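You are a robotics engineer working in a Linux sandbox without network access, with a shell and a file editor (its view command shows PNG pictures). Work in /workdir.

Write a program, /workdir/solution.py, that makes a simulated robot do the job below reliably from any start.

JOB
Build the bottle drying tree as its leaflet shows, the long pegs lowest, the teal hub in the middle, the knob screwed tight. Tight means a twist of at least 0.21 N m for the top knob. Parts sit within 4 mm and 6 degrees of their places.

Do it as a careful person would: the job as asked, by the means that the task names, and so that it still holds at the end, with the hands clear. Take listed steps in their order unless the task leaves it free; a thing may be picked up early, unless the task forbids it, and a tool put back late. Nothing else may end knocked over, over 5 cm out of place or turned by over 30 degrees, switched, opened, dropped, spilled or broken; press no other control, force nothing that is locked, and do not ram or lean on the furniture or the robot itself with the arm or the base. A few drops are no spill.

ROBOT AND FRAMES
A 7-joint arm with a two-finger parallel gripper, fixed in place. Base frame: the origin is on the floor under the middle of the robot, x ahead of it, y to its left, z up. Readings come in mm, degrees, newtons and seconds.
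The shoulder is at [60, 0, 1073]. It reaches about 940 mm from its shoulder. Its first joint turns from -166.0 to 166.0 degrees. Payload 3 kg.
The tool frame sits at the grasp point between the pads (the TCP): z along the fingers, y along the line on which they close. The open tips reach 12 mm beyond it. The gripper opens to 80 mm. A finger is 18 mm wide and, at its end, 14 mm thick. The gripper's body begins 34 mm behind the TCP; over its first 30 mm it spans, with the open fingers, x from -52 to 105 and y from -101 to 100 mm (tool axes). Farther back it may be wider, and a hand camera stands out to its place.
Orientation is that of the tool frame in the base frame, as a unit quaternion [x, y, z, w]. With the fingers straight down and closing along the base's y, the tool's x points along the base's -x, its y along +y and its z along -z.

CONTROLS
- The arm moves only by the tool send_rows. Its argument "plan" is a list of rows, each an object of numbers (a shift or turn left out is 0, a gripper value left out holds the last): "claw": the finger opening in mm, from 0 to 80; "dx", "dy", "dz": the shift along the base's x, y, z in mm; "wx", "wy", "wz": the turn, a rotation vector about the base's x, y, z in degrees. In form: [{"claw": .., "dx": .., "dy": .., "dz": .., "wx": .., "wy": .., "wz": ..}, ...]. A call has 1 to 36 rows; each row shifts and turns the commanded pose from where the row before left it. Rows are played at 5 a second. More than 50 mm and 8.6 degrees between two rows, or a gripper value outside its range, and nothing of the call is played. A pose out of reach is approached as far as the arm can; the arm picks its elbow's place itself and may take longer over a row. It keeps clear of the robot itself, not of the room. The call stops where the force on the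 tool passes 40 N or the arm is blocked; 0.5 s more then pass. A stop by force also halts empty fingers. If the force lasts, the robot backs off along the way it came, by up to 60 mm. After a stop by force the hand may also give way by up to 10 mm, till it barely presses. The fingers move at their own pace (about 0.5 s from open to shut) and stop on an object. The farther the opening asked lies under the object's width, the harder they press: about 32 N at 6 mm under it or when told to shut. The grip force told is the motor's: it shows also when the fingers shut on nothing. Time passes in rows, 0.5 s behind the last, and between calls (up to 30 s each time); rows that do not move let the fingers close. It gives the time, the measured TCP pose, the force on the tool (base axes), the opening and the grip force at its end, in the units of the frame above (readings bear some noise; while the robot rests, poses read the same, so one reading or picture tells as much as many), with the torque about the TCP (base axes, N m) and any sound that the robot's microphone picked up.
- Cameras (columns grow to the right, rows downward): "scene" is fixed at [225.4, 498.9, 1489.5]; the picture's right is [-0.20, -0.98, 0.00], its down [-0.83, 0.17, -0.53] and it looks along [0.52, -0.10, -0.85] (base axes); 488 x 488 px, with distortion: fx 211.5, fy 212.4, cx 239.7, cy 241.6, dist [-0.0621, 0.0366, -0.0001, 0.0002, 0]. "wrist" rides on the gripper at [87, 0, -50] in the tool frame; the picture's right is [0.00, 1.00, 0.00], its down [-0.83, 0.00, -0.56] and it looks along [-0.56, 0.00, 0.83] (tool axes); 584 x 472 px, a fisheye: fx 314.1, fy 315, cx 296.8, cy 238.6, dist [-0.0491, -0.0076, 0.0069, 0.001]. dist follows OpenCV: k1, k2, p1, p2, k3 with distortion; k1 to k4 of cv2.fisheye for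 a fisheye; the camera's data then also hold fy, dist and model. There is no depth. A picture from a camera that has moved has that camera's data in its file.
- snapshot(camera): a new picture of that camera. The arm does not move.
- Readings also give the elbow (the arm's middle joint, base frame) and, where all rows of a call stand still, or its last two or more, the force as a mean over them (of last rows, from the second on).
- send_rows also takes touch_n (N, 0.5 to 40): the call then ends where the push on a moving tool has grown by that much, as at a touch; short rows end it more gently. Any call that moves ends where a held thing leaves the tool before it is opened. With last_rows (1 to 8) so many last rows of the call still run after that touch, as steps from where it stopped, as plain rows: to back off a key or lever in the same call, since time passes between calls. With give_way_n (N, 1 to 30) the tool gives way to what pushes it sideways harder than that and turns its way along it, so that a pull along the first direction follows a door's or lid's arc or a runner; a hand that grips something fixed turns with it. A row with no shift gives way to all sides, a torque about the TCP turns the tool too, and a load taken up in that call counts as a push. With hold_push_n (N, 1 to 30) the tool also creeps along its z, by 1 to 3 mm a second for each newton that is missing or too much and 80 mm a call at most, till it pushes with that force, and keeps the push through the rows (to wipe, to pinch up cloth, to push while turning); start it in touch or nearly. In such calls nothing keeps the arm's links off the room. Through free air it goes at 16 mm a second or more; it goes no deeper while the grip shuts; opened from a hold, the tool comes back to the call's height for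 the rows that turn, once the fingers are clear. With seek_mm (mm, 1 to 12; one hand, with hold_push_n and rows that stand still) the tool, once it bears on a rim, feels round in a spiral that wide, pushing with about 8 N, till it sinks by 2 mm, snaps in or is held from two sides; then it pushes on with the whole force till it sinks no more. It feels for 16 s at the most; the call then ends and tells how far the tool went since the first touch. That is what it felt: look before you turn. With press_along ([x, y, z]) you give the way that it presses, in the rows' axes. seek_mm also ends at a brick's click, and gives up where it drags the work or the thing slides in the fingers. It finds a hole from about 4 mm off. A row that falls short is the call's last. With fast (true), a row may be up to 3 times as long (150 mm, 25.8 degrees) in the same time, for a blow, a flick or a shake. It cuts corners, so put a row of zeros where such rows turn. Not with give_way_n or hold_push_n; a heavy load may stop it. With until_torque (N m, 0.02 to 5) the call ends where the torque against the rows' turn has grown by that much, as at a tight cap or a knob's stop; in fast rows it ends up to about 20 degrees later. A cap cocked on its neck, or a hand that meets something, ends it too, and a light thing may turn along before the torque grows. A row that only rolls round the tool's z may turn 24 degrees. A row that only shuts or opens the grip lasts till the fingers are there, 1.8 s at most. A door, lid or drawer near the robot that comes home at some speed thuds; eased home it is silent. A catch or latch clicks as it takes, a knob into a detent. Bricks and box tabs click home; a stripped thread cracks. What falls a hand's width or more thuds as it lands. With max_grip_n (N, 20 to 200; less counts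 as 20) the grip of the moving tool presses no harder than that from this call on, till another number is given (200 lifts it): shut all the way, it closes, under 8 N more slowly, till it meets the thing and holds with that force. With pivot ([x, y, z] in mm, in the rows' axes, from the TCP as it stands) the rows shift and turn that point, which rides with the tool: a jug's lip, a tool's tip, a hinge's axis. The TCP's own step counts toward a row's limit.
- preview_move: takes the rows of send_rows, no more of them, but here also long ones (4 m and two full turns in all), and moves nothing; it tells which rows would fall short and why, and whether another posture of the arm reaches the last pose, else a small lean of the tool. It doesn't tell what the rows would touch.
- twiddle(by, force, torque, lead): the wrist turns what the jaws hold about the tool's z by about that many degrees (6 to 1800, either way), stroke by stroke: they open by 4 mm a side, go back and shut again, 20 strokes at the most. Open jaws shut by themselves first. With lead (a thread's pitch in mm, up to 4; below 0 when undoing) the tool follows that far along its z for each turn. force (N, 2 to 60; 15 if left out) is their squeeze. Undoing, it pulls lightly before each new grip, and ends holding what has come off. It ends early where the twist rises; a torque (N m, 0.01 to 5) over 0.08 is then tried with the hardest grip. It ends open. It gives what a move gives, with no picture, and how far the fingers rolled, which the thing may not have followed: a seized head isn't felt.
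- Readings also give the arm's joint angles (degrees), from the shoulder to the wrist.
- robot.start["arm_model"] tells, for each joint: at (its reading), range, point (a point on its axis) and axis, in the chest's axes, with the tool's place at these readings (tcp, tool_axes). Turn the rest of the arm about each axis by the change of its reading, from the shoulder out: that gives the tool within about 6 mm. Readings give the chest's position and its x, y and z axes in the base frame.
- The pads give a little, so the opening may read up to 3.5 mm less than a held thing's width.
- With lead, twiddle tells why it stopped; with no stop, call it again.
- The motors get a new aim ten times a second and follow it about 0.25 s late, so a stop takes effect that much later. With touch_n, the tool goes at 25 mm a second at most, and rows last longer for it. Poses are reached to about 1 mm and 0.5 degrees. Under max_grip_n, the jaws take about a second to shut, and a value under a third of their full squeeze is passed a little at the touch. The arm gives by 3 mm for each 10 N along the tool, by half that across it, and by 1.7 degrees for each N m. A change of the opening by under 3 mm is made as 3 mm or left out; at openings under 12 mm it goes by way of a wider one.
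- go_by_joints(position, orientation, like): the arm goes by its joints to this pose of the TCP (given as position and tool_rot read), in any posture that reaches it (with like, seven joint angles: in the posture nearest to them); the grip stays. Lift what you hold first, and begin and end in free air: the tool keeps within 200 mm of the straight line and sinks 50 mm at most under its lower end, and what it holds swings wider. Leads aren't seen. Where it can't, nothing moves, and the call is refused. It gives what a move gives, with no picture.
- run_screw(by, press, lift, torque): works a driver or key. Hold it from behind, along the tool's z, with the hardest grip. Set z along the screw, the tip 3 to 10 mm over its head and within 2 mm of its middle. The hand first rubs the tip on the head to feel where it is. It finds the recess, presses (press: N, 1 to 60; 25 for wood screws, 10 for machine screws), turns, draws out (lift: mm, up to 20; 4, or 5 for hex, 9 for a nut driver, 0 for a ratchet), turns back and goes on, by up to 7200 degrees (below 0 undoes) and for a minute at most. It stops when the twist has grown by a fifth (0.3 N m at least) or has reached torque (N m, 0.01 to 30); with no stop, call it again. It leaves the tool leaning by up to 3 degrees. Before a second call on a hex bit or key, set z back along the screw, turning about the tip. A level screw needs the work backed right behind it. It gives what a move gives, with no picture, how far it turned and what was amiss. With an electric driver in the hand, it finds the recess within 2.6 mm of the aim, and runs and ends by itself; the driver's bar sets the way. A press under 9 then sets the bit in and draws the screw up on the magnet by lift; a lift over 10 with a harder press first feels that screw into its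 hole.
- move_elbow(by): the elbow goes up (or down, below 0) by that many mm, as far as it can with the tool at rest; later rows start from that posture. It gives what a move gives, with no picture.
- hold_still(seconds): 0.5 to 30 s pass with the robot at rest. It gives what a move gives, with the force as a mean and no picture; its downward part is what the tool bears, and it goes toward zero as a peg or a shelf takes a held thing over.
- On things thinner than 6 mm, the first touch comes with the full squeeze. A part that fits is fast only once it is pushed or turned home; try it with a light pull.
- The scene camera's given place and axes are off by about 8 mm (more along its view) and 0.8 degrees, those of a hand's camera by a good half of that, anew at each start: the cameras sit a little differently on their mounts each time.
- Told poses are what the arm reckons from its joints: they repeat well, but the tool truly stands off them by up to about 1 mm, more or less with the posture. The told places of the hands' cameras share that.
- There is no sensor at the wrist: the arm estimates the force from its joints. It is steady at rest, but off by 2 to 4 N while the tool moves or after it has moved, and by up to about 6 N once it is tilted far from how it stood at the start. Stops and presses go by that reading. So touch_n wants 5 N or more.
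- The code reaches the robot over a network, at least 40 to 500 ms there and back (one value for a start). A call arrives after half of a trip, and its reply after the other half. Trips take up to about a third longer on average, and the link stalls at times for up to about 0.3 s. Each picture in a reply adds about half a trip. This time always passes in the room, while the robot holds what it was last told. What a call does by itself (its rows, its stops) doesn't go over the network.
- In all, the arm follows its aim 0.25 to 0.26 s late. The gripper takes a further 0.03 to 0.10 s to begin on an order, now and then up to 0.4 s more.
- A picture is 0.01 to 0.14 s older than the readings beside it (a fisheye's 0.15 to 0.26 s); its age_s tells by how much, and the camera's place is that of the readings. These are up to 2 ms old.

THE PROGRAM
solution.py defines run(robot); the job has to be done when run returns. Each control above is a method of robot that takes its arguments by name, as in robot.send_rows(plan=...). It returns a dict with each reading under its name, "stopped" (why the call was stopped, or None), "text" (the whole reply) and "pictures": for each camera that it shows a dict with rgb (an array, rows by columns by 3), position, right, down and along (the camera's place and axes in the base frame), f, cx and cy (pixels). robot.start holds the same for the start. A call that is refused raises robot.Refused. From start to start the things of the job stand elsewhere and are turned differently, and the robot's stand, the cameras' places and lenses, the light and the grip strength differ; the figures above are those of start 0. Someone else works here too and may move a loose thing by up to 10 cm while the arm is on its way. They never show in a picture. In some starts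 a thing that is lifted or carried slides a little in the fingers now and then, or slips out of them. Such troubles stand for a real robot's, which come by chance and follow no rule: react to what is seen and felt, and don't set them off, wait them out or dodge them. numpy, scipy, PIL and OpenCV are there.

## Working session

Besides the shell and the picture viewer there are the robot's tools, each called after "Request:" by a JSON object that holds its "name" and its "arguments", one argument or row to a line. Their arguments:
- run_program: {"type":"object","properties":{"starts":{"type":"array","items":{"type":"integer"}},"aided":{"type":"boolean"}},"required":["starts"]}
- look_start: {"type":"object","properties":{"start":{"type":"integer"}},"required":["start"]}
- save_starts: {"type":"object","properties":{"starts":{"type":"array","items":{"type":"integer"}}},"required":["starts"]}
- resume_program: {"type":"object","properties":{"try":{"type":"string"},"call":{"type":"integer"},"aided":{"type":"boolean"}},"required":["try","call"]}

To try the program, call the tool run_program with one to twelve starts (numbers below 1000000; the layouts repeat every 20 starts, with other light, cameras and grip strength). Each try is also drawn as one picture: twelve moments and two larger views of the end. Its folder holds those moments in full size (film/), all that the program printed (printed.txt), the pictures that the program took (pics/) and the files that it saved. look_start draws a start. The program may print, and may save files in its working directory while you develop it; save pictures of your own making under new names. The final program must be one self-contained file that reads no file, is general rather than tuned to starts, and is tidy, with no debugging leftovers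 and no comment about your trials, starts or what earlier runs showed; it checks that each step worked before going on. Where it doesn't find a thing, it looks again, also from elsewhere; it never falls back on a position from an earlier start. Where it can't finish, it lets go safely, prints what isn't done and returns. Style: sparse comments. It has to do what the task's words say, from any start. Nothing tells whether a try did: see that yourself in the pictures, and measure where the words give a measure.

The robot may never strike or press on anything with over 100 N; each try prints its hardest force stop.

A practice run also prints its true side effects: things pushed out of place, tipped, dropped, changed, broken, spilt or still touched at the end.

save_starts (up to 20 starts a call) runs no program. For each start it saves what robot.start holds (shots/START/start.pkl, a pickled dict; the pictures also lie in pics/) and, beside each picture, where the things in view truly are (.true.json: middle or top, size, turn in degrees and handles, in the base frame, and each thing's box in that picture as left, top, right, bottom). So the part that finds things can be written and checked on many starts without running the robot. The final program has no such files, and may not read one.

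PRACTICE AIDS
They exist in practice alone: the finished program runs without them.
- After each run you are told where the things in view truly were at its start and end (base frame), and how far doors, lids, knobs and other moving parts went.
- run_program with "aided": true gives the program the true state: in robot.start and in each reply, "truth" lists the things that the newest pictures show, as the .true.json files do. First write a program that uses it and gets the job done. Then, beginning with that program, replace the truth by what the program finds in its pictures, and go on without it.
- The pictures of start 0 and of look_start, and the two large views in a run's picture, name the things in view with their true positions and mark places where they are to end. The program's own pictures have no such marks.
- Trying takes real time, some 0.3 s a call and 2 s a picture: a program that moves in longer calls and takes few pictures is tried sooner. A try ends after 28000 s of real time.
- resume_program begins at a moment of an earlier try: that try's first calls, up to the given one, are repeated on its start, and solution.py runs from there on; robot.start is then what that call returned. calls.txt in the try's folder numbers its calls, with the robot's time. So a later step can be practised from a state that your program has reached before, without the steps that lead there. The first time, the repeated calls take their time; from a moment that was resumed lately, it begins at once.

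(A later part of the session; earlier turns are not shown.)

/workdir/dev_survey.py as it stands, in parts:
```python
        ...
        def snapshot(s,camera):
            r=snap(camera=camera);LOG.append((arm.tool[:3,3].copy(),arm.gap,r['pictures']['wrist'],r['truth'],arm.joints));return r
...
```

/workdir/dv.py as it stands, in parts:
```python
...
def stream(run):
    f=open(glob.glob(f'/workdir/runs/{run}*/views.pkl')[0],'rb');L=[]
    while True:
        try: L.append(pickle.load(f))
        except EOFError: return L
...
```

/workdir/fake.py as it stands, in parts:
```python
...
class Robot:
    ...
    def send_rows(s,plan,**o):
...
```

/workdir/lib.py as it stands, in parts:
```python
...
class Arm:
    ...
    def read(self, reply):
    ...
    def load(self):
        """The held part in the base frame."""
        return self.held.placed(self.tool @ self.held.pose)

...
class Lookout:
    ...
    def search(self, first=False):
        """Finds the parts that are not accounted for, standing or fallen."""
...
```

Request:
{"name": "run_program", "arguments": {
  "starts": [160,161,162,163,164,165,166,167,168,169,170,171]
}}

```text
start 160: the program ran to its end; ended at 896 s after 317 calls; force stops 0; side effects: none; picture: runs/030_start160/film.png
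truly, at the start (base frame, mm): long peg middle [293.0, 675.0, 824.0], turned -45.0 degrees; long peg middle [325.0, 643.0, 824.0], turned -45.0 degrees; long peg middle [325.0, 707.0, 824.0], turned -45.0 degrees; long peg middle [357.0, 675.0, 824.0], turned -45.0 degrees; peg hub middle [453.0, 643.0, 788.0], turned -45.0 degrees; short peg middle [654.0, 244.0, 807.0], turned -45.0 degrees; short peg middle [686.0, 212.0, 807.0], turned -45.0 degrees; short peg middle [686.0, 276.0, 807.0], turned -45.0 degrees; short peg middle [718.0, 244.0, 807.0], turned -45.0 degrees; peg hub middle [413.0, 423.0, 788.0], turned -26.0 degrees; short peg middle [718.0, 308.0, 807.0], turned -45.0 degrees; short peg middle [750.0, 276.0, 807.0], turned -45.0 degrees; short peg middle [750.0, 339.0, 807.0], turned -45.0 degrees; short peg middle [781.0, 308.0, 807.0], turned -45.0 degrees; peg hub middle [350.0, 527.0, 788.0], turned -45.0 degrees; top knob middle [687.0, 412.0, 773.0], turned -54.0 degrees
truly, at the end (base frame, mm): long peg middle [609.0, 549.0, 845.0], turned 1.0 degrees; long peg middle [604.0, 459.0, 845.0], turned -111.0 degrees; long peg middle [514.0, 465.0, 845.0], turned -137.0 degrees; long peg middle [519.0, 554.0, 845.0], turned -34.0 degrees; peg hub middle [562.0, 507.0, 914.0], turned -47.0 degrees; short peg middle [614.0, 504.0, 883.0], turned -84.0 degrees; short peg middle [564.0, 559.0, 883.0], turned -79.0 degrees; short peg middle [559.0, 454.0, 883.0], turned -107.0 degrees; short peg middle [509.0, 509.0, 883.0], turned 93.0 degrees; peg hub middle [562.0, 507.0, 862.0], turned -48.0 degrees; short peg middle [523.0, 471.0, 935.0], turned 57.0 degrees; short peg middle [600.0, 543.0, 935.0], turned -75.0 degrees; short peg middle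 [526.0, 545.0, 935.0], turned 7.0 degrees; short peg middle [597.0, 468.0, 935.0], turned -62.0 degrees; peg hub middle [561.0, 507.0, 810.0], turned -48.0 degrees; top knob middle [562.0, 506.0, 951.0], turned -74.0 degrees
The drying tree is built and its knob is tight.

start 161: the program ran to its end; ended at 804 s after 292 calls; force stops 0; side effects: none; picture: runs/030_start161/film.png
truly, at the start (base frame, mm): long peg middle [152.0, 746.0, 824.0], turned -45.0 degrees; long peg middle [184.0, 714.0, 824.0], turned -45.0 degrees; long peg middle [184.0, 778.0, 824.0], turned -45.0 degrees; long peg middle [216.0, 746.0, 824.0], turned -45.0 degrees; peg hub middle [311.0, 714.0, 788.0], turned -45.0 degrees; short peg middle [513.0, 315.0, 807.0], turned -45.0 degrees; short peg middle [544.0, 283.0, 807.0], turned -45.0 degrees; short peg middle [544.0, 346.0, 807.0], turned -45.0 degrees; short peg middle [576.0, 315.0, 807.0], turned -45.0 degrees; peg hub middle [446.0, 349.0, 788.0], turned -60.0 degrees; short peg middle [576.0, 378.0, 807.0], turned -45.0 degrees; short peg middle [608.0, 346.0, 807.0], turned -45.0 degrees; short peg middle [608.0, 410.0, 807.0], turned -45.0 degrees; short peg middle [640.0, 378.0, 807.0], turned -45.0 degrees; peg hub middle [209.0, 598.0, 788.0], turned -45.0 degrees; top knob middle [544.0, 515.0, 773.0], turned 165.0 degrees
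truly, at the end (base frame, mm): long peg middle [465.0, 621.0, 845.0], turned -9.0 degrees; long peg middle [374.0, 534.0, 845.0], turned -90.0 degrees; long peg middle [464.0, 532.0, 845.0], turned -127.0 degrees; long peg middle [376.0, 623.0, 845.0], turned -39.0 degrees; peg hub middle [420.0, 578.0, 914.0], turned -46.0 degrees; short peg middle [382.0, 541.0, 935.0], turned -55.0 degrees; short peg middle [457.0, 540.0, 935.0], turned -60.0 degrees; short peg middle [458.0, 614.0, 935.0], turned 106.0 degrees; short peg middle [384.0, 616.0, 935.0], turned 94.0 degrees; peg hub middle [420.0, 577.0, 862.0], turned -46.0 degrees; short peg middle [419.0, 525.0, 883.0], turned -91.0 degrees; short peg middle [367.0, 579.0, 883.0], turned 39.0 degrees; short peg middle [421.0, 630.0, 883.0], turned 75.0 degrees; short peg middle [473.0, 576.0, 883.0], turned 165.0 degrees; peg hub middle [420.0, 578.0, 810.0], turned -46.0 degrees; top knob middle [420.0, 577.0, 951.0], turned 121.0 degrees
The drying tree is built and its knob is tight.

start 162: the program ran to its end; ended at 855 s after 311 calls; force stops 0; side effects: none; picture: runs/030_start162/film.png
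truly, at the start (base frame, mm): long peg middle [152.0, 675.0, 824.0], turned -45.0 degrees; long peg middle [184.0, 643.0, 824.0], turned -45.0 degrees; long peg middle [184.0, 707.0, 824.0], turned -45.0 degrees; long peg middle [216.0, 675.0, 824.0], turned -45.0 degrees; peg hub middle [311.0, 643.0, 788.0], turned -45.0 degrees; short peg middle [513.0, 244.0, 807.0], turned -45.0 degrees; short peg middle [544.0, 212.0, 807.0], turned -45.0 degrees; short peg middle [544.0, 276.0, 807.0], turned -45.0 degrees; short peg middle [576.0, 244.0, 807.0], turned -45.0 degrees; peg hub middle [322.0, 359.0, 788.0], turned -140.0 degrees; short peg middle [576.0, 308.0, 807.0], turned -45.0 degrees; short peg middle [608.0, 276.0, 807.0], turned -45.0 degrees; short peg middle [608.0, 339.0, 807.0], turned -45.0 degrees; short peg middle [640.0, 308.0, 807.0], turned -45.0 degrees; peg hub middle [209.0, 527.0, 788.0], turned -45.0 degrees; top knob middle [528.0, 441.0, 773.0], turned 37.0 degrees
truly, at the end (base frame, mm): long peg middle [467.0, 550.0, 845.0], turned -37.0 degrees; long peg middle [375.0, 462.0, 845.0], turned -76.0 degrees; long peg middle [465.0, 460.0, 845.0], turned -127.0 degrees; long peg middle [377.0, 552.0, 845.0], turned -32.0 degrees; peg hub middle [421.0, 506.0, 914.0], turned -47.0 degrees; short peg middle [383.0, 469.0, 935.0], turned -55.0 degrees; short peg middle [458.0, 467.0, 935.0], turned -32.0 degrees; short peg middle [460.0, 542.0, 935.0], turned 84.0 degrees; short peg middle [385.0, 544.0, 935.0], turned 16.0 degrees; peg hub middle [421.0, 506.0, 862.0], turned -136.0 degrees; short peg middle [474.0, 505.0, 883.0], turned 61.0 degrees; short peg middle [369.0, 507.0, 883.0], turned 52.0 degrees; short peg middle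 [422.0, 558.0, 883.0], turned 103.0 degrees; short peg middle [420.0, 453.0, 883.0], turned -105.0 degrees; peg hub middle [421.0, 506.0, 810.0], turned -46.0 degrees; top knob middle [421.0, 506.0, 951.0], turned -22.0 degrees
The drying tree is built and its knob is tight.

start 163: the program ran to its end; ended at 845 s after 299 calls; force stops 0; side effects: none; picture: runs/030_start163/film.png
truly, at the start (base frame, mm): long peg middle [187.0, 569.0, 824.0], turned -45.0 degrees; long peg middle [219.0, 537.0, 824.0], turned -45.0 degrees; long peg middle [219.0, 601.0, 824.0], turned -45.0 degrees; long peg middle [251.0, 569.0, 824.0], turned -45.0 degrees; peg hub middle [346.0, 537.0, 788.0], turned -45.0 degrees; short peg middle [548.0, 138.0, 807.0], turned -45.0 degrees; short peg middle [580.0, 106.0, 807.0], turned -45.0 degrees; short peg middle [580.0, 170.0, 807.0], turned -45.0 degrees; short peg middle [612.0, 138.0, 807.0], turned -45.0 degrees; peg hub middle [306.0, 333.0, 788.0], turned -138.0 degrees; short peg middle [612.0, 202.0, 807.0], turned -45.0 degrees; short peg middle [643.0, 170.0, 807.0], turned -45.0 degrees; short peg middle [643.0, 233.0, 807.0], turned -45.0 degrees; short peg middle [675.0, 202.0, 807.0], turned -45.0 degrees; peg hub middle [244.0, 421.0, 788.0], turned -45.0 degrees; top knob middle [576.0, 293.0, 773.0], turned -45.0 degrees
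truly, at the end (base frame, mm): long peg middle [501.0, 355.0, 845.0], turned -125.0 degrees; long peg middle [412.0, 445.0, 845.0], turned -31.0 degrees; long peg middle [501.0, 444.0, 845.0], turned 173.0 degrees; long peg middle [412.0, 355.0, 845.0], turned -52.0 degrees; peg hub middle [456.0, 400.0, 914.0], turned -46.0 degrees; short peg middle [493.0, 362.0, 935.0], turned -51.0 degrees; short peg middle [419.0, 438.0, 935.0], turned 35.0 degrees; short peg middle [418.0, 363.0, 935.0], turned -55.0 degrees; short peg middle [494.0, 437.0, 935.0], turned 125.0 degrees; peg hub middle [456.0, 400.0, 862.0], turned -135.0 degrees; short peg middle [456.0, 452.0, 883.0], turned 0.0 degrees; short peg middle [508.0, 400.0, 883.0], turned 62.0 degrees; short peg middle [403.0, 400.0, 883.0], turned 3.0 degrees; short peg middle [456.0, 347.0, 883.0], turned -104.0 degrees; peg hub middle [456.0, 400.0, 810.0], turned -135.0 degrees; top knob middle [456.0, 400.0, 951.0], turned -44.0 degrees
The drying tree is built and its knob is tight.

start 164: the program ran to its end; ended at 847 s after 307 calls; force stops 0; side effects: none; picture: runs/030_start164/film.png
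truly, at the start (base frame, mm): long peg middle [222.0, 605.0, 824.0], turned -45.0 degrees; long peg middle [254.0, 573.0, 824.0], turned -45.0 degrees; long peg middle [254.0, 636.0, 824.0], turned -45.0 degrees; long peg middle [286.0, 605.0, 824.0], turned -45.0 degrees; peg hub middle [382.0, 573.0, 788.0], turned -45.0 degrees; short peg middle [583.0, 173.0, 807.0], turned -45.0 degrees; short peg middle [615.0, 142.0, 807.0], turned -45.0 degrees; short peg middle [615.0, 205.0, 807.0], turned -45.0 degrees; short peg middle [647.0, 173.0, 807.0], turned -45.0 degrees; peg hub middle [577.0, 84.0, 788.0], turned -133.0 degrees; short peg middle [647.0, 237.0, 807.0], turned -45.0 degrees; short peg middle [679.0, 205.0, 807.0], turned -45.0 degrees; short peg middle [679.0, 269.0, 807.0], turned -45.0 degrees; short peg middle [711.0, 237.0, 807.0], turned -45.0 degrees; peg hub middle [279.0, 456.0, 788.0], turned -45.0 degrees; top knob middle [648.0, 362.0, 773.0], turned 63.0 degrees
truly, at the end (base frame, mm): long peg middle [451.0, 484.0, 845.0], turned -32.0 degrees; long peg middle [446.0, 394.0, 845.0], turned -57.0 degrees; long peg middle [536.0, 389.0, 845.0], turned -129.0 degrees; long peg middle [540.0, 479.0, 845.0], turned -152.0 degrees; peg hub middle [493.0, 436.0, 914.0], turned -48.0 degrees; short peg middle [454.0, 401.0, 935.0], turned -57.0 degrees; short peg middle [528.0, 397.0, 935.0], turned -55.0 degrees; short peg middle [532.0, 472.0, 935.0], turned 56.0 degrees; short peg middle [458.0, 476.0, 935.0], turned 14.0 degrees; peg hub middle [493.0, 436.0, 862.0], turned -49.0 degrees; short peg middle [497.0, 489.0, 883.0], turned 87.0 degrees; short peg middle [440.0, 440.0, 883.0], turned 58.0 degrees; short peg middle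 [489.0, 384.0, 883.0], turned -100.0 degrees; short peg middle [546.0, 433.0, 883.0], turned 77.0 degrees; peg hub middle [493.0, 436.0, 810.0], turned -48.0 degrees; top knob middle [493.0, 436.0, 951.0], turned 85.0 degrees
The drying tree is built and its knob is tight.

start 165: the program ran to its end; ended at 793 s after 291 calls; force stops 0; side effects: none; picture: runs/030_start165/film.png
truly, at the start (base frame, mm): long peg middle [81.0, 675.0, 824.0], turned -45.0 degrees; long peg middle [113.0, 644.0, 824.0], turned -45.0 degrees; long peg middle [113.0, 707.0, 824.0], turned -45.0 degrees; long peg middle [145.0, 675.0, 824.0], turned -45.0 degrees; peg hub middle [240.0, 644.0, 788.0], turned -45.0 degrees; short peg middle [442.0, 244.0, 807.0], turned -45.0 degrees; short peg middle [474.0, 212.0, 807.0], turned -45.0 degrees; short peg middle [474.0, 276.0, 807.0], turned -45.0 degrees; short peg middle [505.0, 244.0, 807.0], turned -45.0 degrees; peg hub middle [278.0, 345.0, 788.0], turned -130.0 degrees; short peg middle [505.0, 308.0, 807.0], turned -45.0 degrees; short peg middle [537.0, 276.0, 807.0], turned -45.0 degrees; short peg middle [537.0, 340.0, 807.0], turned -45.0 degrees; short peg middle [569.0, 308.0, 807.0], turned -45.0 degrees; peg hub middle [138.0, 527.0, 788.0], turned -45.0 degrees; top knob middle [470.0, 400.0, 773.0], turned -45.0 degrees
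truly, at the end (base frame, mm): long peg middle [304.0, 463.0, 845.0], turned -130.0 degrees; long peg middle [394.0, 460.0, 845.0], turned -127.0 degrees; long peg middle [306.0, 552.0, 845.0], turned -43.0 degrees; peg hub middle [350.0, 507.0, 914.0], turned -46.0 degrees; short peg middle [311.0, 471.0, 935.0], turned -56.0 degrees; short peg middle [386.0, 468.0, 935.0], turned -61.0 degrees; short peg middle [388.0, 543.0, 935.0], turned 58.0 degrees; short peg middle [314.0, 545.0, 935.0], turned 16.0 degrees; peg hub middle [350.0, 507.0, 862.0], turned -137.0 degrees; short peg middle [297.0, 508.0, 883.0], turned 39.0 degrees; short peg middle [403.0, 505.0, 883.0], turned -83.0 degrees; short peg middle [352.0, 559.0, 883.0], turned 103.0 degrees; short peg middle [348.0, 454.0, 883.0], turned -106.0 degrees; peg hub middle [350.0, 506.0, 810.0], turned -46.0 degrees; top knob middle [350.0, 506.0, 951.0], turned 5.0 degrees; drip dish middle [350.0, 506.0, 857.0], turned -46.0 degrees
The drying tree is built and its knob is tight.

start 166: the program ran to its end; ended at 867 s after 331 calls; force stops 0; side effects: none; picture: runs/030_start166/film.png
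truly, at the start (base frame, mm): long peg middle [187.0, 781.0, 824.0], turned -45.0 degrees; long peg middle [219.0, 750.0, 824.0], turned -45.0 degrees; long peg middle [219.0, 813.0, 824.0], turned -45.0 degrees; long peg middle [251.0, 781.0, 824.0], turned -45.0 degrees; peg hub middle [346.0, 750.0, 788.0], turned -45.0 degrees; short peg middle [548.0, 350.0, 807.0], turned -45.0 degrees; short peg middle [580.0, 318.0, 807.0], turned -45.0 degrees; short peg middle [580.0, 382.0, 807.0], turned -45.0 degrees; short peg middle [612.0, 350.0, 807.0], turned -45.0 degrees; peg hub middle [483.0, 291.0, 788.0], turned -133.0 degrees; short peg middle [611.0, 414.0, 807.0], turned -45.0 degrees; short peg middle [643.0, 382.0, 807.0], turned -45.0 degrees; short peg middle [643.0, 446.0, 807.0], turned -45.0 degrees; short peg middle [675.0, 414.0, 807.0], turned -45.0 degrees; peg hub middle [244.0, 633.0, 788.0], turned -45.0 degrees; top knob middle [606.0, 547.0, 773.0], turned 48.0 degrees
truly, at the end (base frame, mm): long peg middle [409.0, 567.0, 845.0], turned -151.0 degrees; long peg middle [501.0, 655.0, 845.0], turned -96.0 degrees; long peg middle [499.0, 565.0, 845.0], turned -145.0 degrees; long peg middle [411.0, 657.0, 845.0], turned -60.0 degrees; peg hub middle [456.0, 611.0, 914.0], turned -46.0 degrees; short peg middle [492.0, 573.0, 935.0], turned -6.0 degrees; short peg middle [456.0, 664.0, 883.0], turned -76.0 degrees; short peg middle [419.0, 649.0, 935.0], turned 72.0 degrees; short peg middle [509.0, 610.0, 883.0], turned -63.0 degrees; peg hub middle [456.0, 611.0, 862.0], turned 44.0 degrees; short peg middle [417.0, 575.0, 935.0], turned -37.0 degrees; short peg middle [494.0, 648.0, 935.0], turned -96.0 degrees; short peg middle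 [455.0, 558.0, 883.0], turned -92.0 degrees; short peg middle [403.0, 611.0, 883.0], turned 56.0 degrees; peg hub middle [455.0, 611.0, 810.0], turned -46.0 degrees; top knob middle [456.0, 611.0, 951.0], turned -79.0 degrees
The drying tree is built and its knob is tight.

start 167: the program ran to its end; ended at 821 s after 298 calls; force stops 0; side effects: none; picture: runs/030_start167/film.png
truly, at the start (base frame, mm): long peg middle [81.0, 605.0, 824.0], turned -45.0 degrees; long peg middle [113.0, 573.0, 824.0], turned -45.0 degrees; long peg middle [113.0, 636.0, 824.0], turned -45.0 degrees; long peg middle [145.0, 605.0, 824.0], turned -45.0 degrees; peg hub middle [261.0, 585.0, 788.0], turned 58.0 degrees; short peg middle [442.0, 173.0, 807.0], turned -45.0 degrees; short peg middle [474.0, 141.0, 807.0], turned -45.0 degrees; short peg middle [474.0, 205.0, 807.0], turned -45.0 degrees; short peg middle [506.0, 173.0, 807.0], turned -45.0 degrees; peg hub middle [287.0, 231.0, 788.0], turned 54.0 degrees; short peg middle [506.0, 237.0, 807.0], turned -45.0 degrees; short peg middle [537.0, 205.0, 807.0], turned -45.0 degrees; short peg middle [537.0, 269.0, 807.0], turned -45.0 degrees; short peg middle [569.0, 237.0, 807.0], turned -45.0 degrees; peg hub middle [138.0, 456.0, 788.0], turned -45.0 degrees; top knob middle [470.0, 329.0, 773.0], turned -45.0 degrees
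truly, at the end (base frame, mm): long peg middle [305.0, 391.0, 845.0], turned -136.0 degrees; long peg middle [395.0, 390.0, 845.0], turned -126.0 degrees; long peg middle [306.0, 480.0, 845.0], turned -29.0 degrees; peg hub middle [350.0, 435.0, 914.0], turned 45.0 degrees; short peg middle [387.0, 398.0, 935.0], turned -59.0 degrees; short peg middle [313.0, 473.0, 935.0], turned -5.0 degrees; short peg middle [312.0, 398.0, 935.0], turned -54.0 degrees; short peg middle [387.0, 472.0, 935.0], turned 107.0 degrees; peg hub middle [350.0, 435.0, 862.0], turned 44.0 degrees; short peg middle [297.0, 436.0, 883.0], turned -91.0 degrees; short peg middle [402.0, 434.0, 883.0], turned -40.0 degrees; short peg middle [349.0, 382.0, 883.0], turned -105.0 degrees; short peg middle [350.0, 487.0, 883.0], turned 36.0 degrees; peg hub middle [350.0, 435.0, 810.0], turned -45.0 degrees; top knob middle [350.0, 435.0, 951.0], turned -31.0 degrees; drip dish middle [350.0, 435.0, 857.0], turned -45.0 degrees
The drying tree is built and its knob is tight.

start 168: the program ran to its end; ended at 959 s after 304 calls; force stops 0; side effects: none; picture: runs/030_start168/film.png
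truly, at the start (base frame, mm): long peg middle [258.0, 640.0, 824.0], turned -45.0 degrees; long peg middle [290.0, 608.0, 824.0], turned -45.0 degrees; long peg middle [290.0, 672.0, 824.0], turned -45.0 degrees; long peg middle [322.0, 640.0, 824.0], turned -45.0 degrees; peg hub middle [444.0, 624.0, 788.0], turned -59.0 degrees; short peg middle [619.0, 209.0, 807.0], turned -45.0 degrees; short peg middle [651.0, 177.0, 807.0], turned -45.0 degrees; short peg middle [651.0, 240.0, 807.0], turned -45.0 degrees; short peg middle [682.0, 209.0, 807.0], turned -45.0 degrees; peg hub middle [618.0, 341.0, 788.0], turned -86.0 degrees; short peg middle [682.0, 272.0, 807.0], turned -45.0 degrees; short peg middle [714.0, 240.0, 807.0], turned -45.0 degrees; short peg middle [714.0, 304.0, 807.0], turned -45.0 degrees; short peg middle [746.0, 272.0, 807.0], turned -45.0 degrees; peg hub middle [315.0, 491.0, 788.0], turned -45.0 degrees; top knob middle [676.0, 397.0, 773.0], turned 126.0 degrees
truly, at the end (base frame, mm): long peg middle [573.0, 514.0, 845.0], turned -37.0 degrees; long peg middle [483.0, 516.0, 845.0], turned -60.0 degrees; long peg middle [481.0, 426.0, 845.0], turned -74.0 degrees; long peg middle [571.0, 425.0, 845.0], turned -108.0 degrees; peg hub middle [527.0, 471.0, 914.0], turned -135.0 degrees; short peg middle [564.0, 434.0, 935.0], turned -57.0 degrees; short peg middle [527.0, 524.0, 883.0], turned -76.0 degrees; short peg middle [489.0, 434.0, 935.0], turned -73.0 degrees; short peg middle [490.0, 509.0, 935.0], turned 36.0 degrees; peg hub middle [527.0, 471.0, 862.0], turned -135.0 degrees; short peg middle [527.0, 419.0, 883.0], turned -94.0 degrees; short peg middle [564.0, 508.0, 935.0], turned 107.0 degrees; short peg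 middle [580.0, 471.0, 883.0], turned 81.0 degrees; short peg middle [474.0, 471.0, 883.0], turned 40.0 degrees; peg hub middle [527.0, 470.0, 810.0], turned -46.0 degrees; top knob middle [527.0, 471.0, 951.0], turned -174.0 degrees
The drying tree is built and its knob is tight.

start 169: the program ran to its end; ended at 894 s after 341 calls; force stops 0; side effects: none; picture: runs/030_start169/film.png
truly, at the start (base frame, mm): long peg middle [152.0, 605.0, 824.0], turned -45.0 degrees; long peg middle [184.0, 573.0, 824.0], turned -45.0 degrees; long peg middle [184.0, 636.0, 824.0], turned -45.0 degrees; long peg middle [216.0, 605.0, 824.0], turned -45.0 degrees; peg hub middle [311.0, 573.0, 788.0], turned -45.0 degrees; short peg middle [513.0, 173.0, 807.0], turned -45.0 degrees; short peg middle [544.0, 141.0, 807.0], turned -45.0 degrees; short peg middle [544.0, 205.0, 807.0], turned -45.0 degrees; short peg middle [576.0, 173.0, 807.0], turned -45.0 degrees; peg hub middle [459.0, 235.0, 788.0], turned -115.0 degrees; short peg middle [576.0, 237.0, 807.0], turned -45.0 degrees; short peg middle [608.0, 205.0, 807.0], turned -45.0 degrees; short peg middle [608.0, 269.0, 807.0], turned -45.0 degrees; short peg middle [640.0, 237.0, 807.0], turned -45.0 degrees; peg hub middle [209.0, 456.0, 788.0], turned -45.0 degrees; top knob middle [541.0, 329.0, 773.0], turned -45.0 degrees
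truly, at the end (base frame, mm): long peg middle [377.0, 390.0, 845.0], turned -148.0 degrees; long peg middle [376.0, 479.0, 845.0], turned -30.0 degrees; long peg middle [466.0, 480.0, 845.0], turned -17.0 degrees; long peg middle [467.0, 391.0, 845.0], turned -125.0 degrees; peg hub middle [421.0, 435.0, 914.0], turned -45.0 degrees; short peg middle [458.0, 398.0, 935.0], turned -46.0 degrees; short peg middle [384.0, 473.0, 935.0], turned 36.0 degrees; short peg middle [384.0, 398.0, 935.0], turned -49.0 degrees; short peg middle [458.0, 472.0, 935.0], turned 135.0 degrees; peg hub middle [421.0, 435.0, 862.0], turned -135.0 degrees; short peg middle [368.0, 435.0, 883.0], turned 12.0 degrees; short peg middle [473.0, 435.0, 883.0], turned 63.0 degrees; short peg middle [420.0, 488.0, 883.0], turned 9.0 degrees; short peg middle [421.0, 382.0, 883.0], turned -104.0 degrees; peg hub middle [421.0, 435.0, 810.0], turned -44.0 degrees; top knob middle [421.0, 435.0, 951.0], turned -1.0 degrees
The drying tree is built and its knob is tight.

start 170: the program ran to its end; ended at 799 s after 283 calls; force stops 0; side effects: none; picture: runs/030_start170/film.png
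truly, at the start (base frame, mm): long peg middle [293.0, 605.0, 824.0], turned -45.0 degrees; long peg middle [325.0, 573.0, 824.0], turned -45.0 degrees; long peg middle [325.0, 637.0, 824.0], turned -45.0 degrees; long peg middle [357.0, 605.0, 824.0], turned -45.0 degrees; peg hub middle [452.0, 573.0, 788.0], turned -45.0 degrees; short peg middle [654.0, 174.0, 807.0], turned -45.0 degrees; short peg middle [686.0, 142.0, 807.0], turned -45.0 degrees; short peg middle [686.0, 205.0, 807.0], turned -45.0 degrees; short peg middle [718.0, 174.0, 807.0], turned -45.0 degrees; peg hub middle [463.0, 271.0, 788.0], turned -12.0 degrees; short peg middle [718.0, 237.0, 807.0], turned -45.0 degrees; short peg middle [749.0, 205.0, 807.0], turned -45.0 degrees; short peg middle [749.0, 269.0, 807.0], turned -45.0 degrees; short peg middle [781.0, 237.0, 807.0], turned -45.0 degrees; peg hub middle [350.0, 456.0, 788.0], turned -45.0 degrees; top knob middle [713.0, 345.0, 773.0], turned 10.0 degrees
truly, at the end (base frame, mm): long peg middle [608.0, 480.0, 845.0], turned -36.0 degrees; long peg middle [518.0, 480.0, 845.0], turned -28.0 degrees; long peg middle [517.0, 390.0, 845.0], turned 162.0 degrees; long peg middle [607.0, 390.0, 845.0], turned -126.0 degrees; peg hub middle [562.0, 436.0, 914.0], turned -45.0 degrees; short peg middle [510.0, 436.0, 883.0], turned 88.0 degrees; short peg middle [615.0, 436.0, 883.0], turned -97.0 degrees; short peg middle [599.0, 473.0, 935.0], turned -73.0 degrees; short peg middle [562.0, 383.0, 883.0], turned 0.0 degrees; peg hub middle [562.0, 436.0, 862.0], turned 45.0 degrees; short peg middle [525.0, 398.0, 935.0], turned -121.0 degrees; short peg middle [599.0, 399.0, 935.0], turned -52.0 degrees; short peg middle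 [562.0, 488.0, 883.0], turned 90.0 degrees; short peg middle [525.0, 473.0, 935.0], turned 17.0 degrees; peg hub middle [562.0, 435.0, 810.0], turned -45.0 degrees; top knob middle [562.0, 435.0, 951.0], turned 164.0 degrees
The drying tree is built and its knob is tight.

start 171: the program ran to its end; ended at 933 s after 298 calls; force stops 0; side effects: none; picture: runs/030_start171/film.png
truly, at the start (base frame, mm): long peg middle [329.0, 640.0, 824.0], turned -45.0 degrees; long peg middle [360.0, 608.0, 824.0], turned -45.0 degrees; long peg middle [360.0, 672.0, 824.0], turned -45.0 degrees; long peg middle [392.0, 640.0, 824.0], turned -45.0 degrees; peg hub middle [488.0, 608.0, 788.0], turned -45.0 degrees; short peg middle [689.0, 209.0, 807.0], turned -45.0 degrees; short peg middle [721.0, 177.0, 807.0], turned -45.0 degrees; short peg middle [721.0, 241.0, 807.0], turned -45.0 degrees; short peg middle [753.0, 209.0, 807.0], turned -45.0 degrees; peg hub middle [684.0, 302.0, 788.0], turned -51.0 degrees; short peg middle [753.0, 273.0, 807.0], turned -45.0 degrees; short peg middle [785.0, 241.0, 807.0], turned -45.0 degrees; short peg middle [785.0, 304.0, 807.0], turned -45.0 degrees; short peg middle [817.0, 273.0, 807.0], turned -45.0 degrees; peg hub middle [353.0, 446.0, 788.0], turned 99.0 degrees; top knob middle [741.0, 401.0, 773.0], turned 27.0 degrees
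truly, at the end (base frame, mm): long peg middle [644.0, 513.0, 845.0], turned -12.0 degrees; long peg middle [555.0, 516.0, 845.0], turned -48.0 degrees; long peg middle [552.0, 427.0, 845.0], turned -177.0 degrees; long peg middle [641.0, 424.0, 845.0], turned -132.0 degrees; peg hub middle [597.0, 471.0, 914.0], turned -47.0 degrees; short peg middle [650.0, 469.0, 883.0], turned -96.0 degrees; short peg middle [599.0, 523.0, 883.0], turned -91.0 degrees; short peg middle [597.0, 418.0, 883.0], turned 8.0 degrees; short peg middle [545.0, 471.0, 883.0], turned 95.0 degrees; peg hub middle [598.0, 470.0, 862.0], turned -46.0 degrees; short peg middle [559.0, 434.0, 935.0], turned 57.0 degrees; short peg middle [636.0, 507.0, 935.0], turned -75.0 degrees; short peg middle [561.0, 509.0, 935.0], turned 2.0 degrees; short peg middle [633.0, 432.0, 935.0], turned -46.0 degrees; peg hub middle [598.0, 470.0, 810.0], turned 43.0 degrees; top knob middle [597.0, 470.0, 951.0], turned 100.0 degrees
The drying tree is built and its knob is tight.
```

```bash
cd /workdir; cmp solution.py sol_030.py; ls runs/030_start165 runs/030_start165/film; head -5 runs/030_start165/calls.txt | cut -c1-250; for d in runs/030_*; do echo $d $(grep -ciE "thud|crack|left the|slip" $d/calls.txt) twiddles $(grep -c twiddle $d/calls.txt) pics $(ls $d/pics | grep -c png); done
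```

```text
runs/030_start165:
calls.txt
film
film.png
pics
printed.txt
solution.py

runs/030_start165/film:
00_0s.png
01_26s.png
02_59s.png
03_92s.png
04_126s.png
05_171s.png
06_229s.png
07_284s.png
08_355s.png
09_455s.png
10_569s.png
11_793s.png
1 3.2 s send_rows
2 3.3 s snapshot
3 5.7 s send_rows
4 5.7 s snapshot
5 9.0 s send_rows
runs/030_start160 0 twiddles 4 pics 96
runs/030_start161 0 twiddles 3 pics 98
runs/030_start162 0 twiddles 4 pics 92
runs/030_start163 0 twiddles 3 pics 91
runs/030_start164 0 twiddles 3 pics 97
runs/030_start165 0 twiddles 3 pics 92
runs/030_start166 0 twiddles 4 pics 99
runs/030_start167 0 twiddles 3 pics 90
runs/030_start168 0 twiddles 3 pics 97
runs/030_start169 0 twiddles 4 pics 108
runs/030_start170 0 twiddles 2 pics 89
runs/030_start171 0 twiddles 4 pics 92
```

View /workdir/runs/030_start165/film.png

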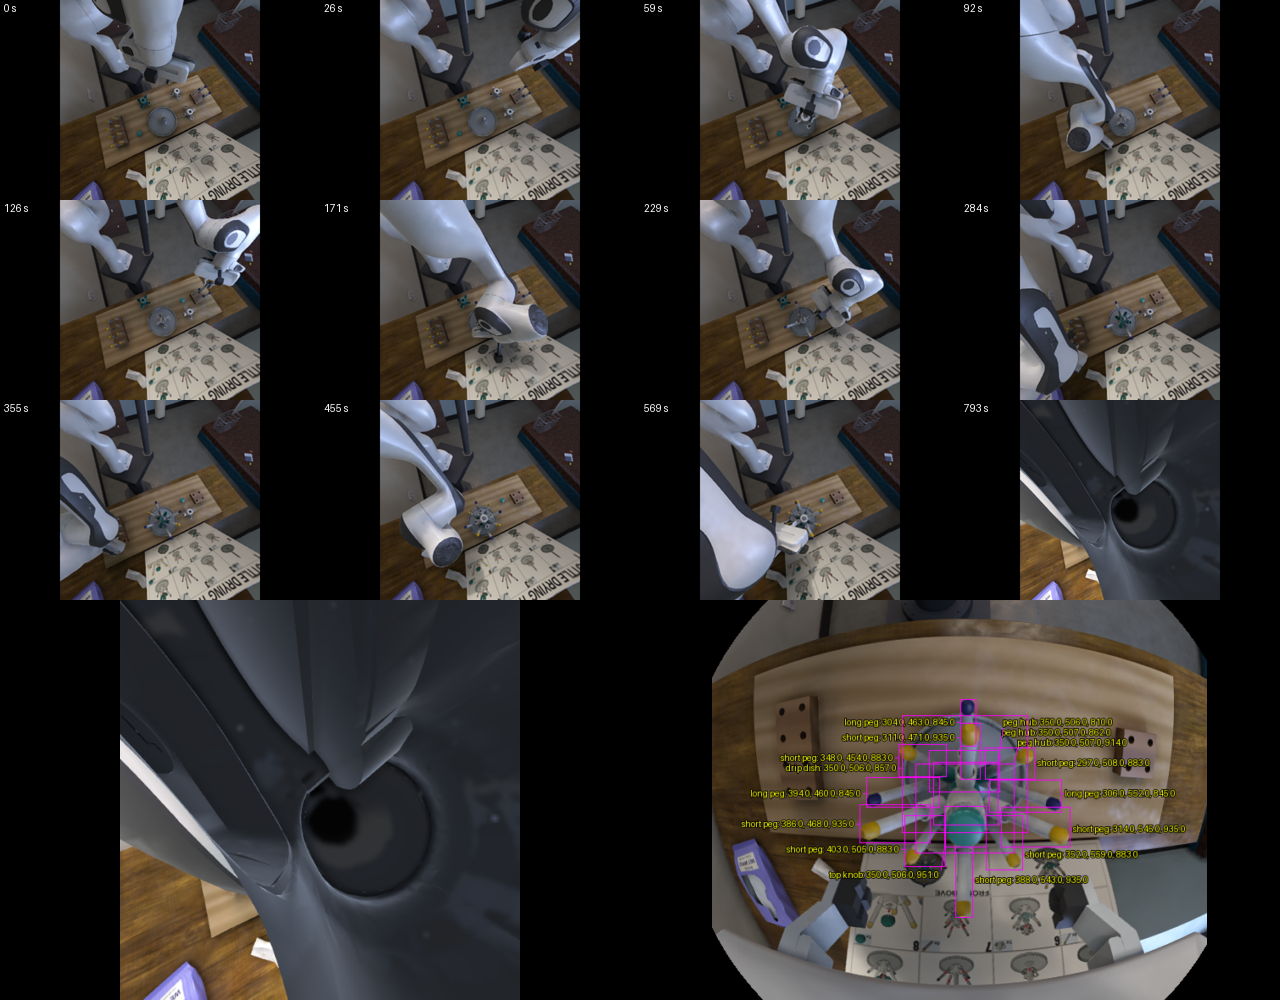

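```bash
cd /workdir && python3 - <<'EOF'
import glob,json,numpy as np
from PIL import Image
rows=[]
for s in (165,167,160,164):
    p=sorted(glob.glob(f'runs/030_start{s}/pics/*wrist.png'))[-3:]
    rows.append(np.hstack([np.array(Image.open(x).convert('RGB').resize((438,354))) for x in p]))
Image.fromarray(np.vstack(rows)).save('ends030.png')
print(sorted(glob.glob('runs/030_start165/pics/*'))[:4],sorted(glob.glob('runs/030_start165/pics/*'))[-2:])
for s in range(160,172):
    sc=json.load(open(sorted(glob.glob(f'runs/030_start{s}/pics/*scene.json'))[0]))
    w=json.load(open(sorted(glob.glob(f'runs/030_start{s}/pics/*wrist.json'))[-1]))
    print(s,np.round(sc['position']),np.round(w['position']),np.round(w['along'],2))
EOF
cat dv.py | head -30
```

```text
['runs/030_start165/pics/000_scene.json', 'runs/030_start165/pics/000_scene.png', 'runs/030_start165/pics/000_wrist.json', 'runs/030_start165/pics/000_wrist.png'] ['runs/030_start165/pics/335_wrist.json', 'runs/030_start165/pics/335_wrist.png']
160 [  54.  647. 1329.] [ 500.  450. 1140.] [ 0.24  0.23 -0.95]
161 [ 399.  647. 1328.] [ 356.  510. 1149.] [ 0.24  0.23 -0.94]
162 [ 398.  645. 1489.] [ 357.  443. 1156.] [ 0.23  0.22 -0.95]
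163 [ 399.  643. 1331.] [ 392.  337. 1142.] [ 0.24  0.23 -0.94]
164 [  57.  501. 1331.] [ 432.  375. 1145.] [ 0.24  0.23 -0.94]
165 [ 397.  499. 1328.] [ 291.  444. 1142.] [ 0.23  0.23 -0.94]
166 [  56.  500. 1330.] [ 373.  528. 1135.] [ 0.31  0.31 -0.9 ]
167 [ 399.  496. 1329.] [ 293.  374. 1143.] [ 0.23  0.23 -0.94]
168 [  57.  498. 1330.] [ 468.  405. 1150.] [ 0.24  0.23 -0.94]
169 [ 398.  645. 1329.] [ 359.  366. 1144.] [ 0.23  0.24 -0.94]
170 [ 225.  497. 1330.] [ 502.  374. 1148.] [ 0.24  0.23 -0.94]
171 [ 224.  497. 1489.] [ 536.  408. 1144.] [ 0.23  0.23 -0.94]
from lib import *
import json,pickle,glob,time,sys
np.set_printoptions(suppress=True,precision=2,linewidth=170)
def loadv(p,mount,gap=80):
    c=json.load(open(p+'.json'));c['rgb']=cv2.imread(p+'.png')[:,:,::-1].copy()
    R=Rotation.from_matrix(np.column_stack([c[k] for k in ('right','down','along')])).as_matrix()@MOUNT[:3,:3].T
    return View(c,np.array(c['position'])-R@MOUNT[:3,3],gap,mount)
def rgb(v): return np.clip(v.image,0,255)[:,:,::-1]
def draw(v,P,sc=4,half=60,ctr=None,gamma=.7):
    a=v.project(P) if len(P) else np.zeros((0,2));c=np.round((a.min(0)+a.max(0))/2 if ctr is None else ctr).astype(int)
    hx,hy=(half,half) if np.isscalar(half) else half
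    im=cv2.getRectSubPix(rgb(v).astype('uint8').copy(),(2*hx+1,2*hy+1),(float(c[0]),float(c[1])))
    im=cv2.resize((255*(im/255.)**gamma).astype('uint8'),None,fx=sc,fy=sc,interpolation=cv2.INTER_CUBIC)
    for q in (a-c+[hx,hy]+.5)*sc-.5: cv2.circle(im,(int(q[0]*16),int(q[1]*16)),16,(0,0,255),-1,cv2.LINE_AA,4)
    return im
def sheet(ims,cols,name='/workdir/pics/a.png'):
    h=max(i.shape[0] for i in ims);w=max(i.shape[1] for i in ims)
    ims=[np.pad(i,((0,h-i.shape[0]),(0,w-i.shape[1]),(0,0))) for i in ims]
    while len(ims)%cols: ims.append(ims[0]*0)
    cv2.imwrite(name,np.vstack([np.hstack(ims[i:i+cols]) for i in range(0,len(ims),cols)]))
def label(im,t): cv2.putText(im,str(t),(3,14),0,.45,(0,255,255),1,cv2.LINE_AA);return im
def surveys():
    for f in sorted(glob.glob('/workdir/runs/01[23]_*/log.pkl')):
        D,L=pickle.load(open(f,'rb'));M=MOUNT.copy();T={}
        for l in L:
            for t in l[3]: T[(t['name'],tuple(np.round(np.array(t['centre'])/8)))]=t
        yield f.split('/')[-2],D,[View(l[2],l[0],l[1],M) for l in L if 'fy' in l[2] and l[2]['rgb'].shape[1]==584],list(T.values())
def stream(run):
    f=open(glob.glob(f'/workdir/runs/{run}*/views.pkl')[0],'rb');L=[]
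    while True:
```

View /workdir/ends030.png

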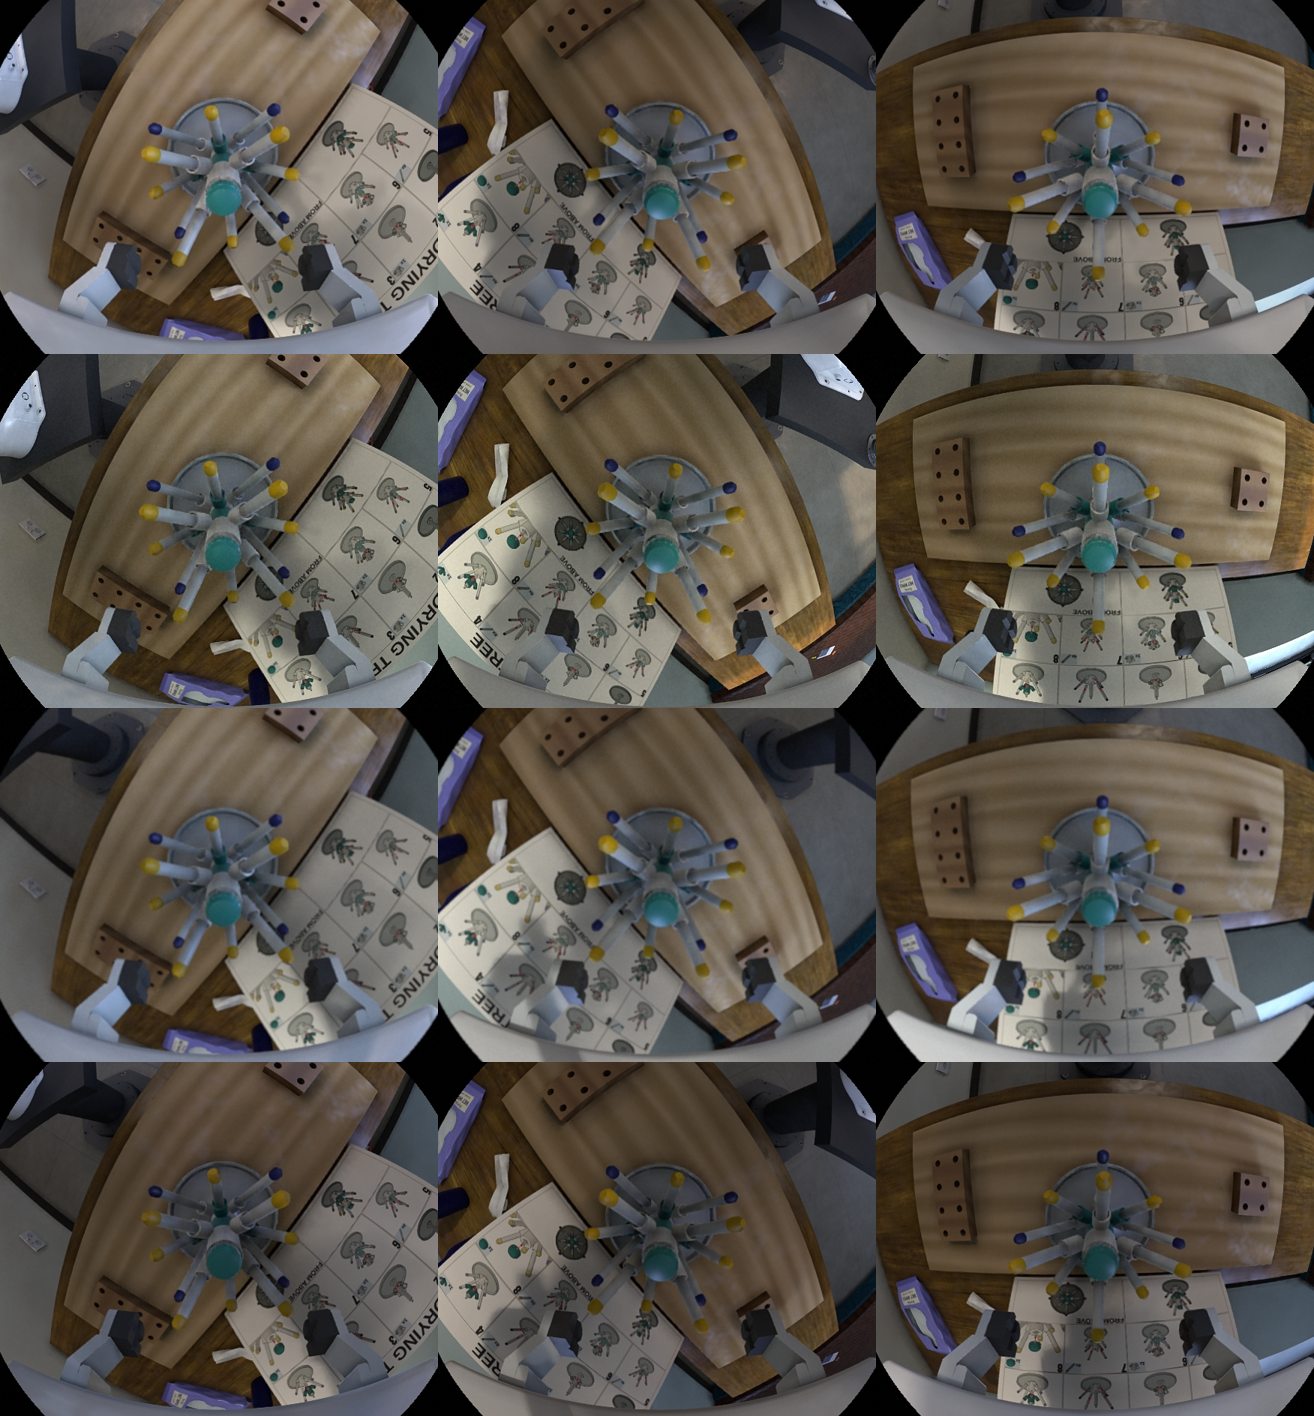

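```bash
cd /workdir && cat > t56.py <<'EOF'
from dv import *
import re
for d in sorted(glob.glob('runs/02[1789]_*')):
    try: L=stream(d.split('/')[1]);N=open(d+'/notes.txt').read().split('\n')
    except Exception as e: continue
    i=[l for l in N if 'twist at' in l]
    if not i: continue
    v=int(re.search(r' v(\d+) ',i[0]).group(1));out=[]
    for k,r in enumerate(L):
        T=r['truth'] or []
        D=[t['yaw'] for t in T if t['name']=='drip dish']
        H=[int((t['yaw'])%90-45) for t in sorted(T,key=lambda t:t['centre'][2]) if t['name']=='peg hub' and t['centre'][2]>800]
        if k>=v-2 or (D and k>v-15): out.append('%s%s%s'%('*' if k==v+1 else '','D%d'%(D[0]%90-45) if D else '',''.join('%+d'%h for h in H)))
    print(d[5:],' '.join(out[-11:]))
EOF
timeout 550 python3 t56.py
```

```text
021_start100 +0+1+0 +0+1+0 +0+1+0 *+0+1+0 +0+1+0 +0+1+0 +0+1+0
021_start101 -1-1+3 -1-1+3 -1-1+2 *+0-1+3 +0-1+3 +0-1+3 +0-1+3 +0-1+3
021_start102 +1-1+2 +1-1+2 +1-1+2 *+1-1+2 +1-1+2 +1-1+2 +1-1+2
021_start103 -1+0+0 -1+0+0 -1+0+0 *-1+0+0 -1+0+0 -1+0+0 -1+0+0
021_start104 +1+1+3 +1+1+3 +1+1+2 *+1+1+2 +1+1+2 +1+1+2 +1+1+2
021_start108 +0+0+0 +0+0+0 +0+0+0 *+0+0+0 +0+0+0 +0+0+0 +0+0+0
021_start109 +1+0+2 +1+0+1 +1+0+1 *+1+0+1 +1+0+1 +1+0+1 +1+0+1 +1+0+1
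021_start115 +0-3+0 +0-3+0 +0-3+0 *+0-2+0 +0-2+0 +0-2+0 +0-2+0
021_start96 +1+0+3 D0+1+0+3 D0+1+0+3 *+1+0+3 +1+0+3 +1+0+3 +1+0+3
021_start97 +0+2-1 +0+2-1 +0+2-1 *+0+2-1 +0+2-1 +0+2-1 +0+2-1
021_start98 +0-1+2 +0-1+2 +0-1+2 *+0-1+1 +0-1+1 +0-1+1 +0-1+1
021_start99 +0+1+2 +0+1+2 +0+0+0 *+0+0+0 +0+0+0 +0+0+0 +0+0+0
027_start126 -1+0+0 -1+0+0 -1+0+0 *-1+0+0 -1+0+0 -1+0+0 -1+0+0
027_start141 +0+0+0 +0+0+0 +0+0+0 *+0+0+0 -1-1-1 -1-1-1 -1-1-1 -1-1-1
027_start147 -1-1-1 -1-1-1 -1-1+0 *-1+0+0 -1+0+0 -1+0+0 -1+0+0
027_start152 +1-1+0 +1-1+0 +1-1+0 *+1-1+0 +0-1+0 +0-1+0 +0-1+0
027_start153 +1+0+0 +1+0+0 +1+0+0 *+1+0+0 +0-1+0 +0-1+0 +0-1+0 +0-1+0
027_start154 +0+0+0 +0+0+0 +0+0+0 *+0+0+0 +0+0+0 +0+0+0 +0+0+0
027_start155 +0+0+0 +0+0+0 +0+0+0 *+0-1+0 +0-1+0 +0-1+0 +0-1+0
027_start156 +0+0+0 +0+0+0 +0+0+0 *+0+0+0 +0+0+0 +0+0+0 +0+0+0 +0+0+0
028_start134 +0+0+0 +0+0+0 +0+0+0 *+0+0+0 -2-2-2 -6-6-6 -6-6-6
028_start141 +0+0+0 +0+0+0 +0+0+0 *+0+0+0 -1-1-1 -1-1-1 -1-1-1
028_start147 -1-1+0 +0+0+0 +0+0+0 *+0+0+0 -1-1-1 -1-1-1 -1-1-2
028_start155 +0+0+0 +0+0+0 +0+0+0 *+1+1+1 +1+1+1 +1+1+0 +0-1-1
028_start98 +0+1+0 -1+1-1 -1+1+0 *-1+1+0 -3-1-3 -3-2-3 -6-5-6
028_start99 +0-1+0 +0-1+0 +0-1+0 *+0-1+0 -7-8-7 -7-9-7 -21-22-21
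029_start125 +0+0-1 +0+0+0 +0+0-1 *+0+0+0 +0+0+0 +0+0+0 +0+0+0
029_start130 +0+0+0 +0+0+0 +0+0+0 *+0+0+0 -1-1-1 -1-1-1 -1-1-1
029_start141 +0+0+0 -1+0+0 -1+0+0 *+0+0+0 -1+0+0 -1-1-1 -1-1-1 -1-1-1
029_start143 +1+1+0 +1+1+0 +1+1+0 *+1+1+0 +0+0-1 -1-1-2 -1-1-2 -1-1-2
029_start147 +0+0+0 +0+0+0 +0+0+0 *+0+0+0 -3-3-3 -3-3-3 -3-3-3 -3-3-3
029_start149 +0+1+0 +0+1+0 +0+1+0 *+0+1+0 +0+1+0 +0+1+0 +0+1+0
029_start98 +0+0+0 +0+0+0 +0+0+0 *+0+0+0 -1-1-1 -1-1-1 -1-1-1 -1-1-1
029_start99 +0-1+0 +0-1+0 +0-1+0 *+0-1+0 +0-1+0 +0-1+0 +0-1+0
```

```bash
cd /workdir && tail -3 runs/030_start164/calls.txt && cat > solution.py <<'EOF'
def run(robot):
    def look(tag):
        for cam in ("wrist", "scene"):
            T = robot.snapshot(camera=cam).get("truth") or []
            print(tag, cam, [(t["name"], t["centre"], t["yaw"]) for t in T if t["name"] in ("drip dish", "peg hub")])
    look("end")
    for n, (dx, dy, dz) in enumerate([(0, 0, -40), (-40, -40, 0), (-40, 40, 0), (80, -80, 0), (-60, -20, -40), (-40, -40, -40), (-40, -40, 0), (0, 0, 100), (0, 0, 60)]):
        robot.send_rows(plan=[dict(dx=dx / 5, dy=dy / 5, dz=dz / 5)] * 5)
        look(n)
EOF
```

```text
305 843.9 s move_elbow
306 846.7 s send_rows
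307 846.9 s snapshot
```

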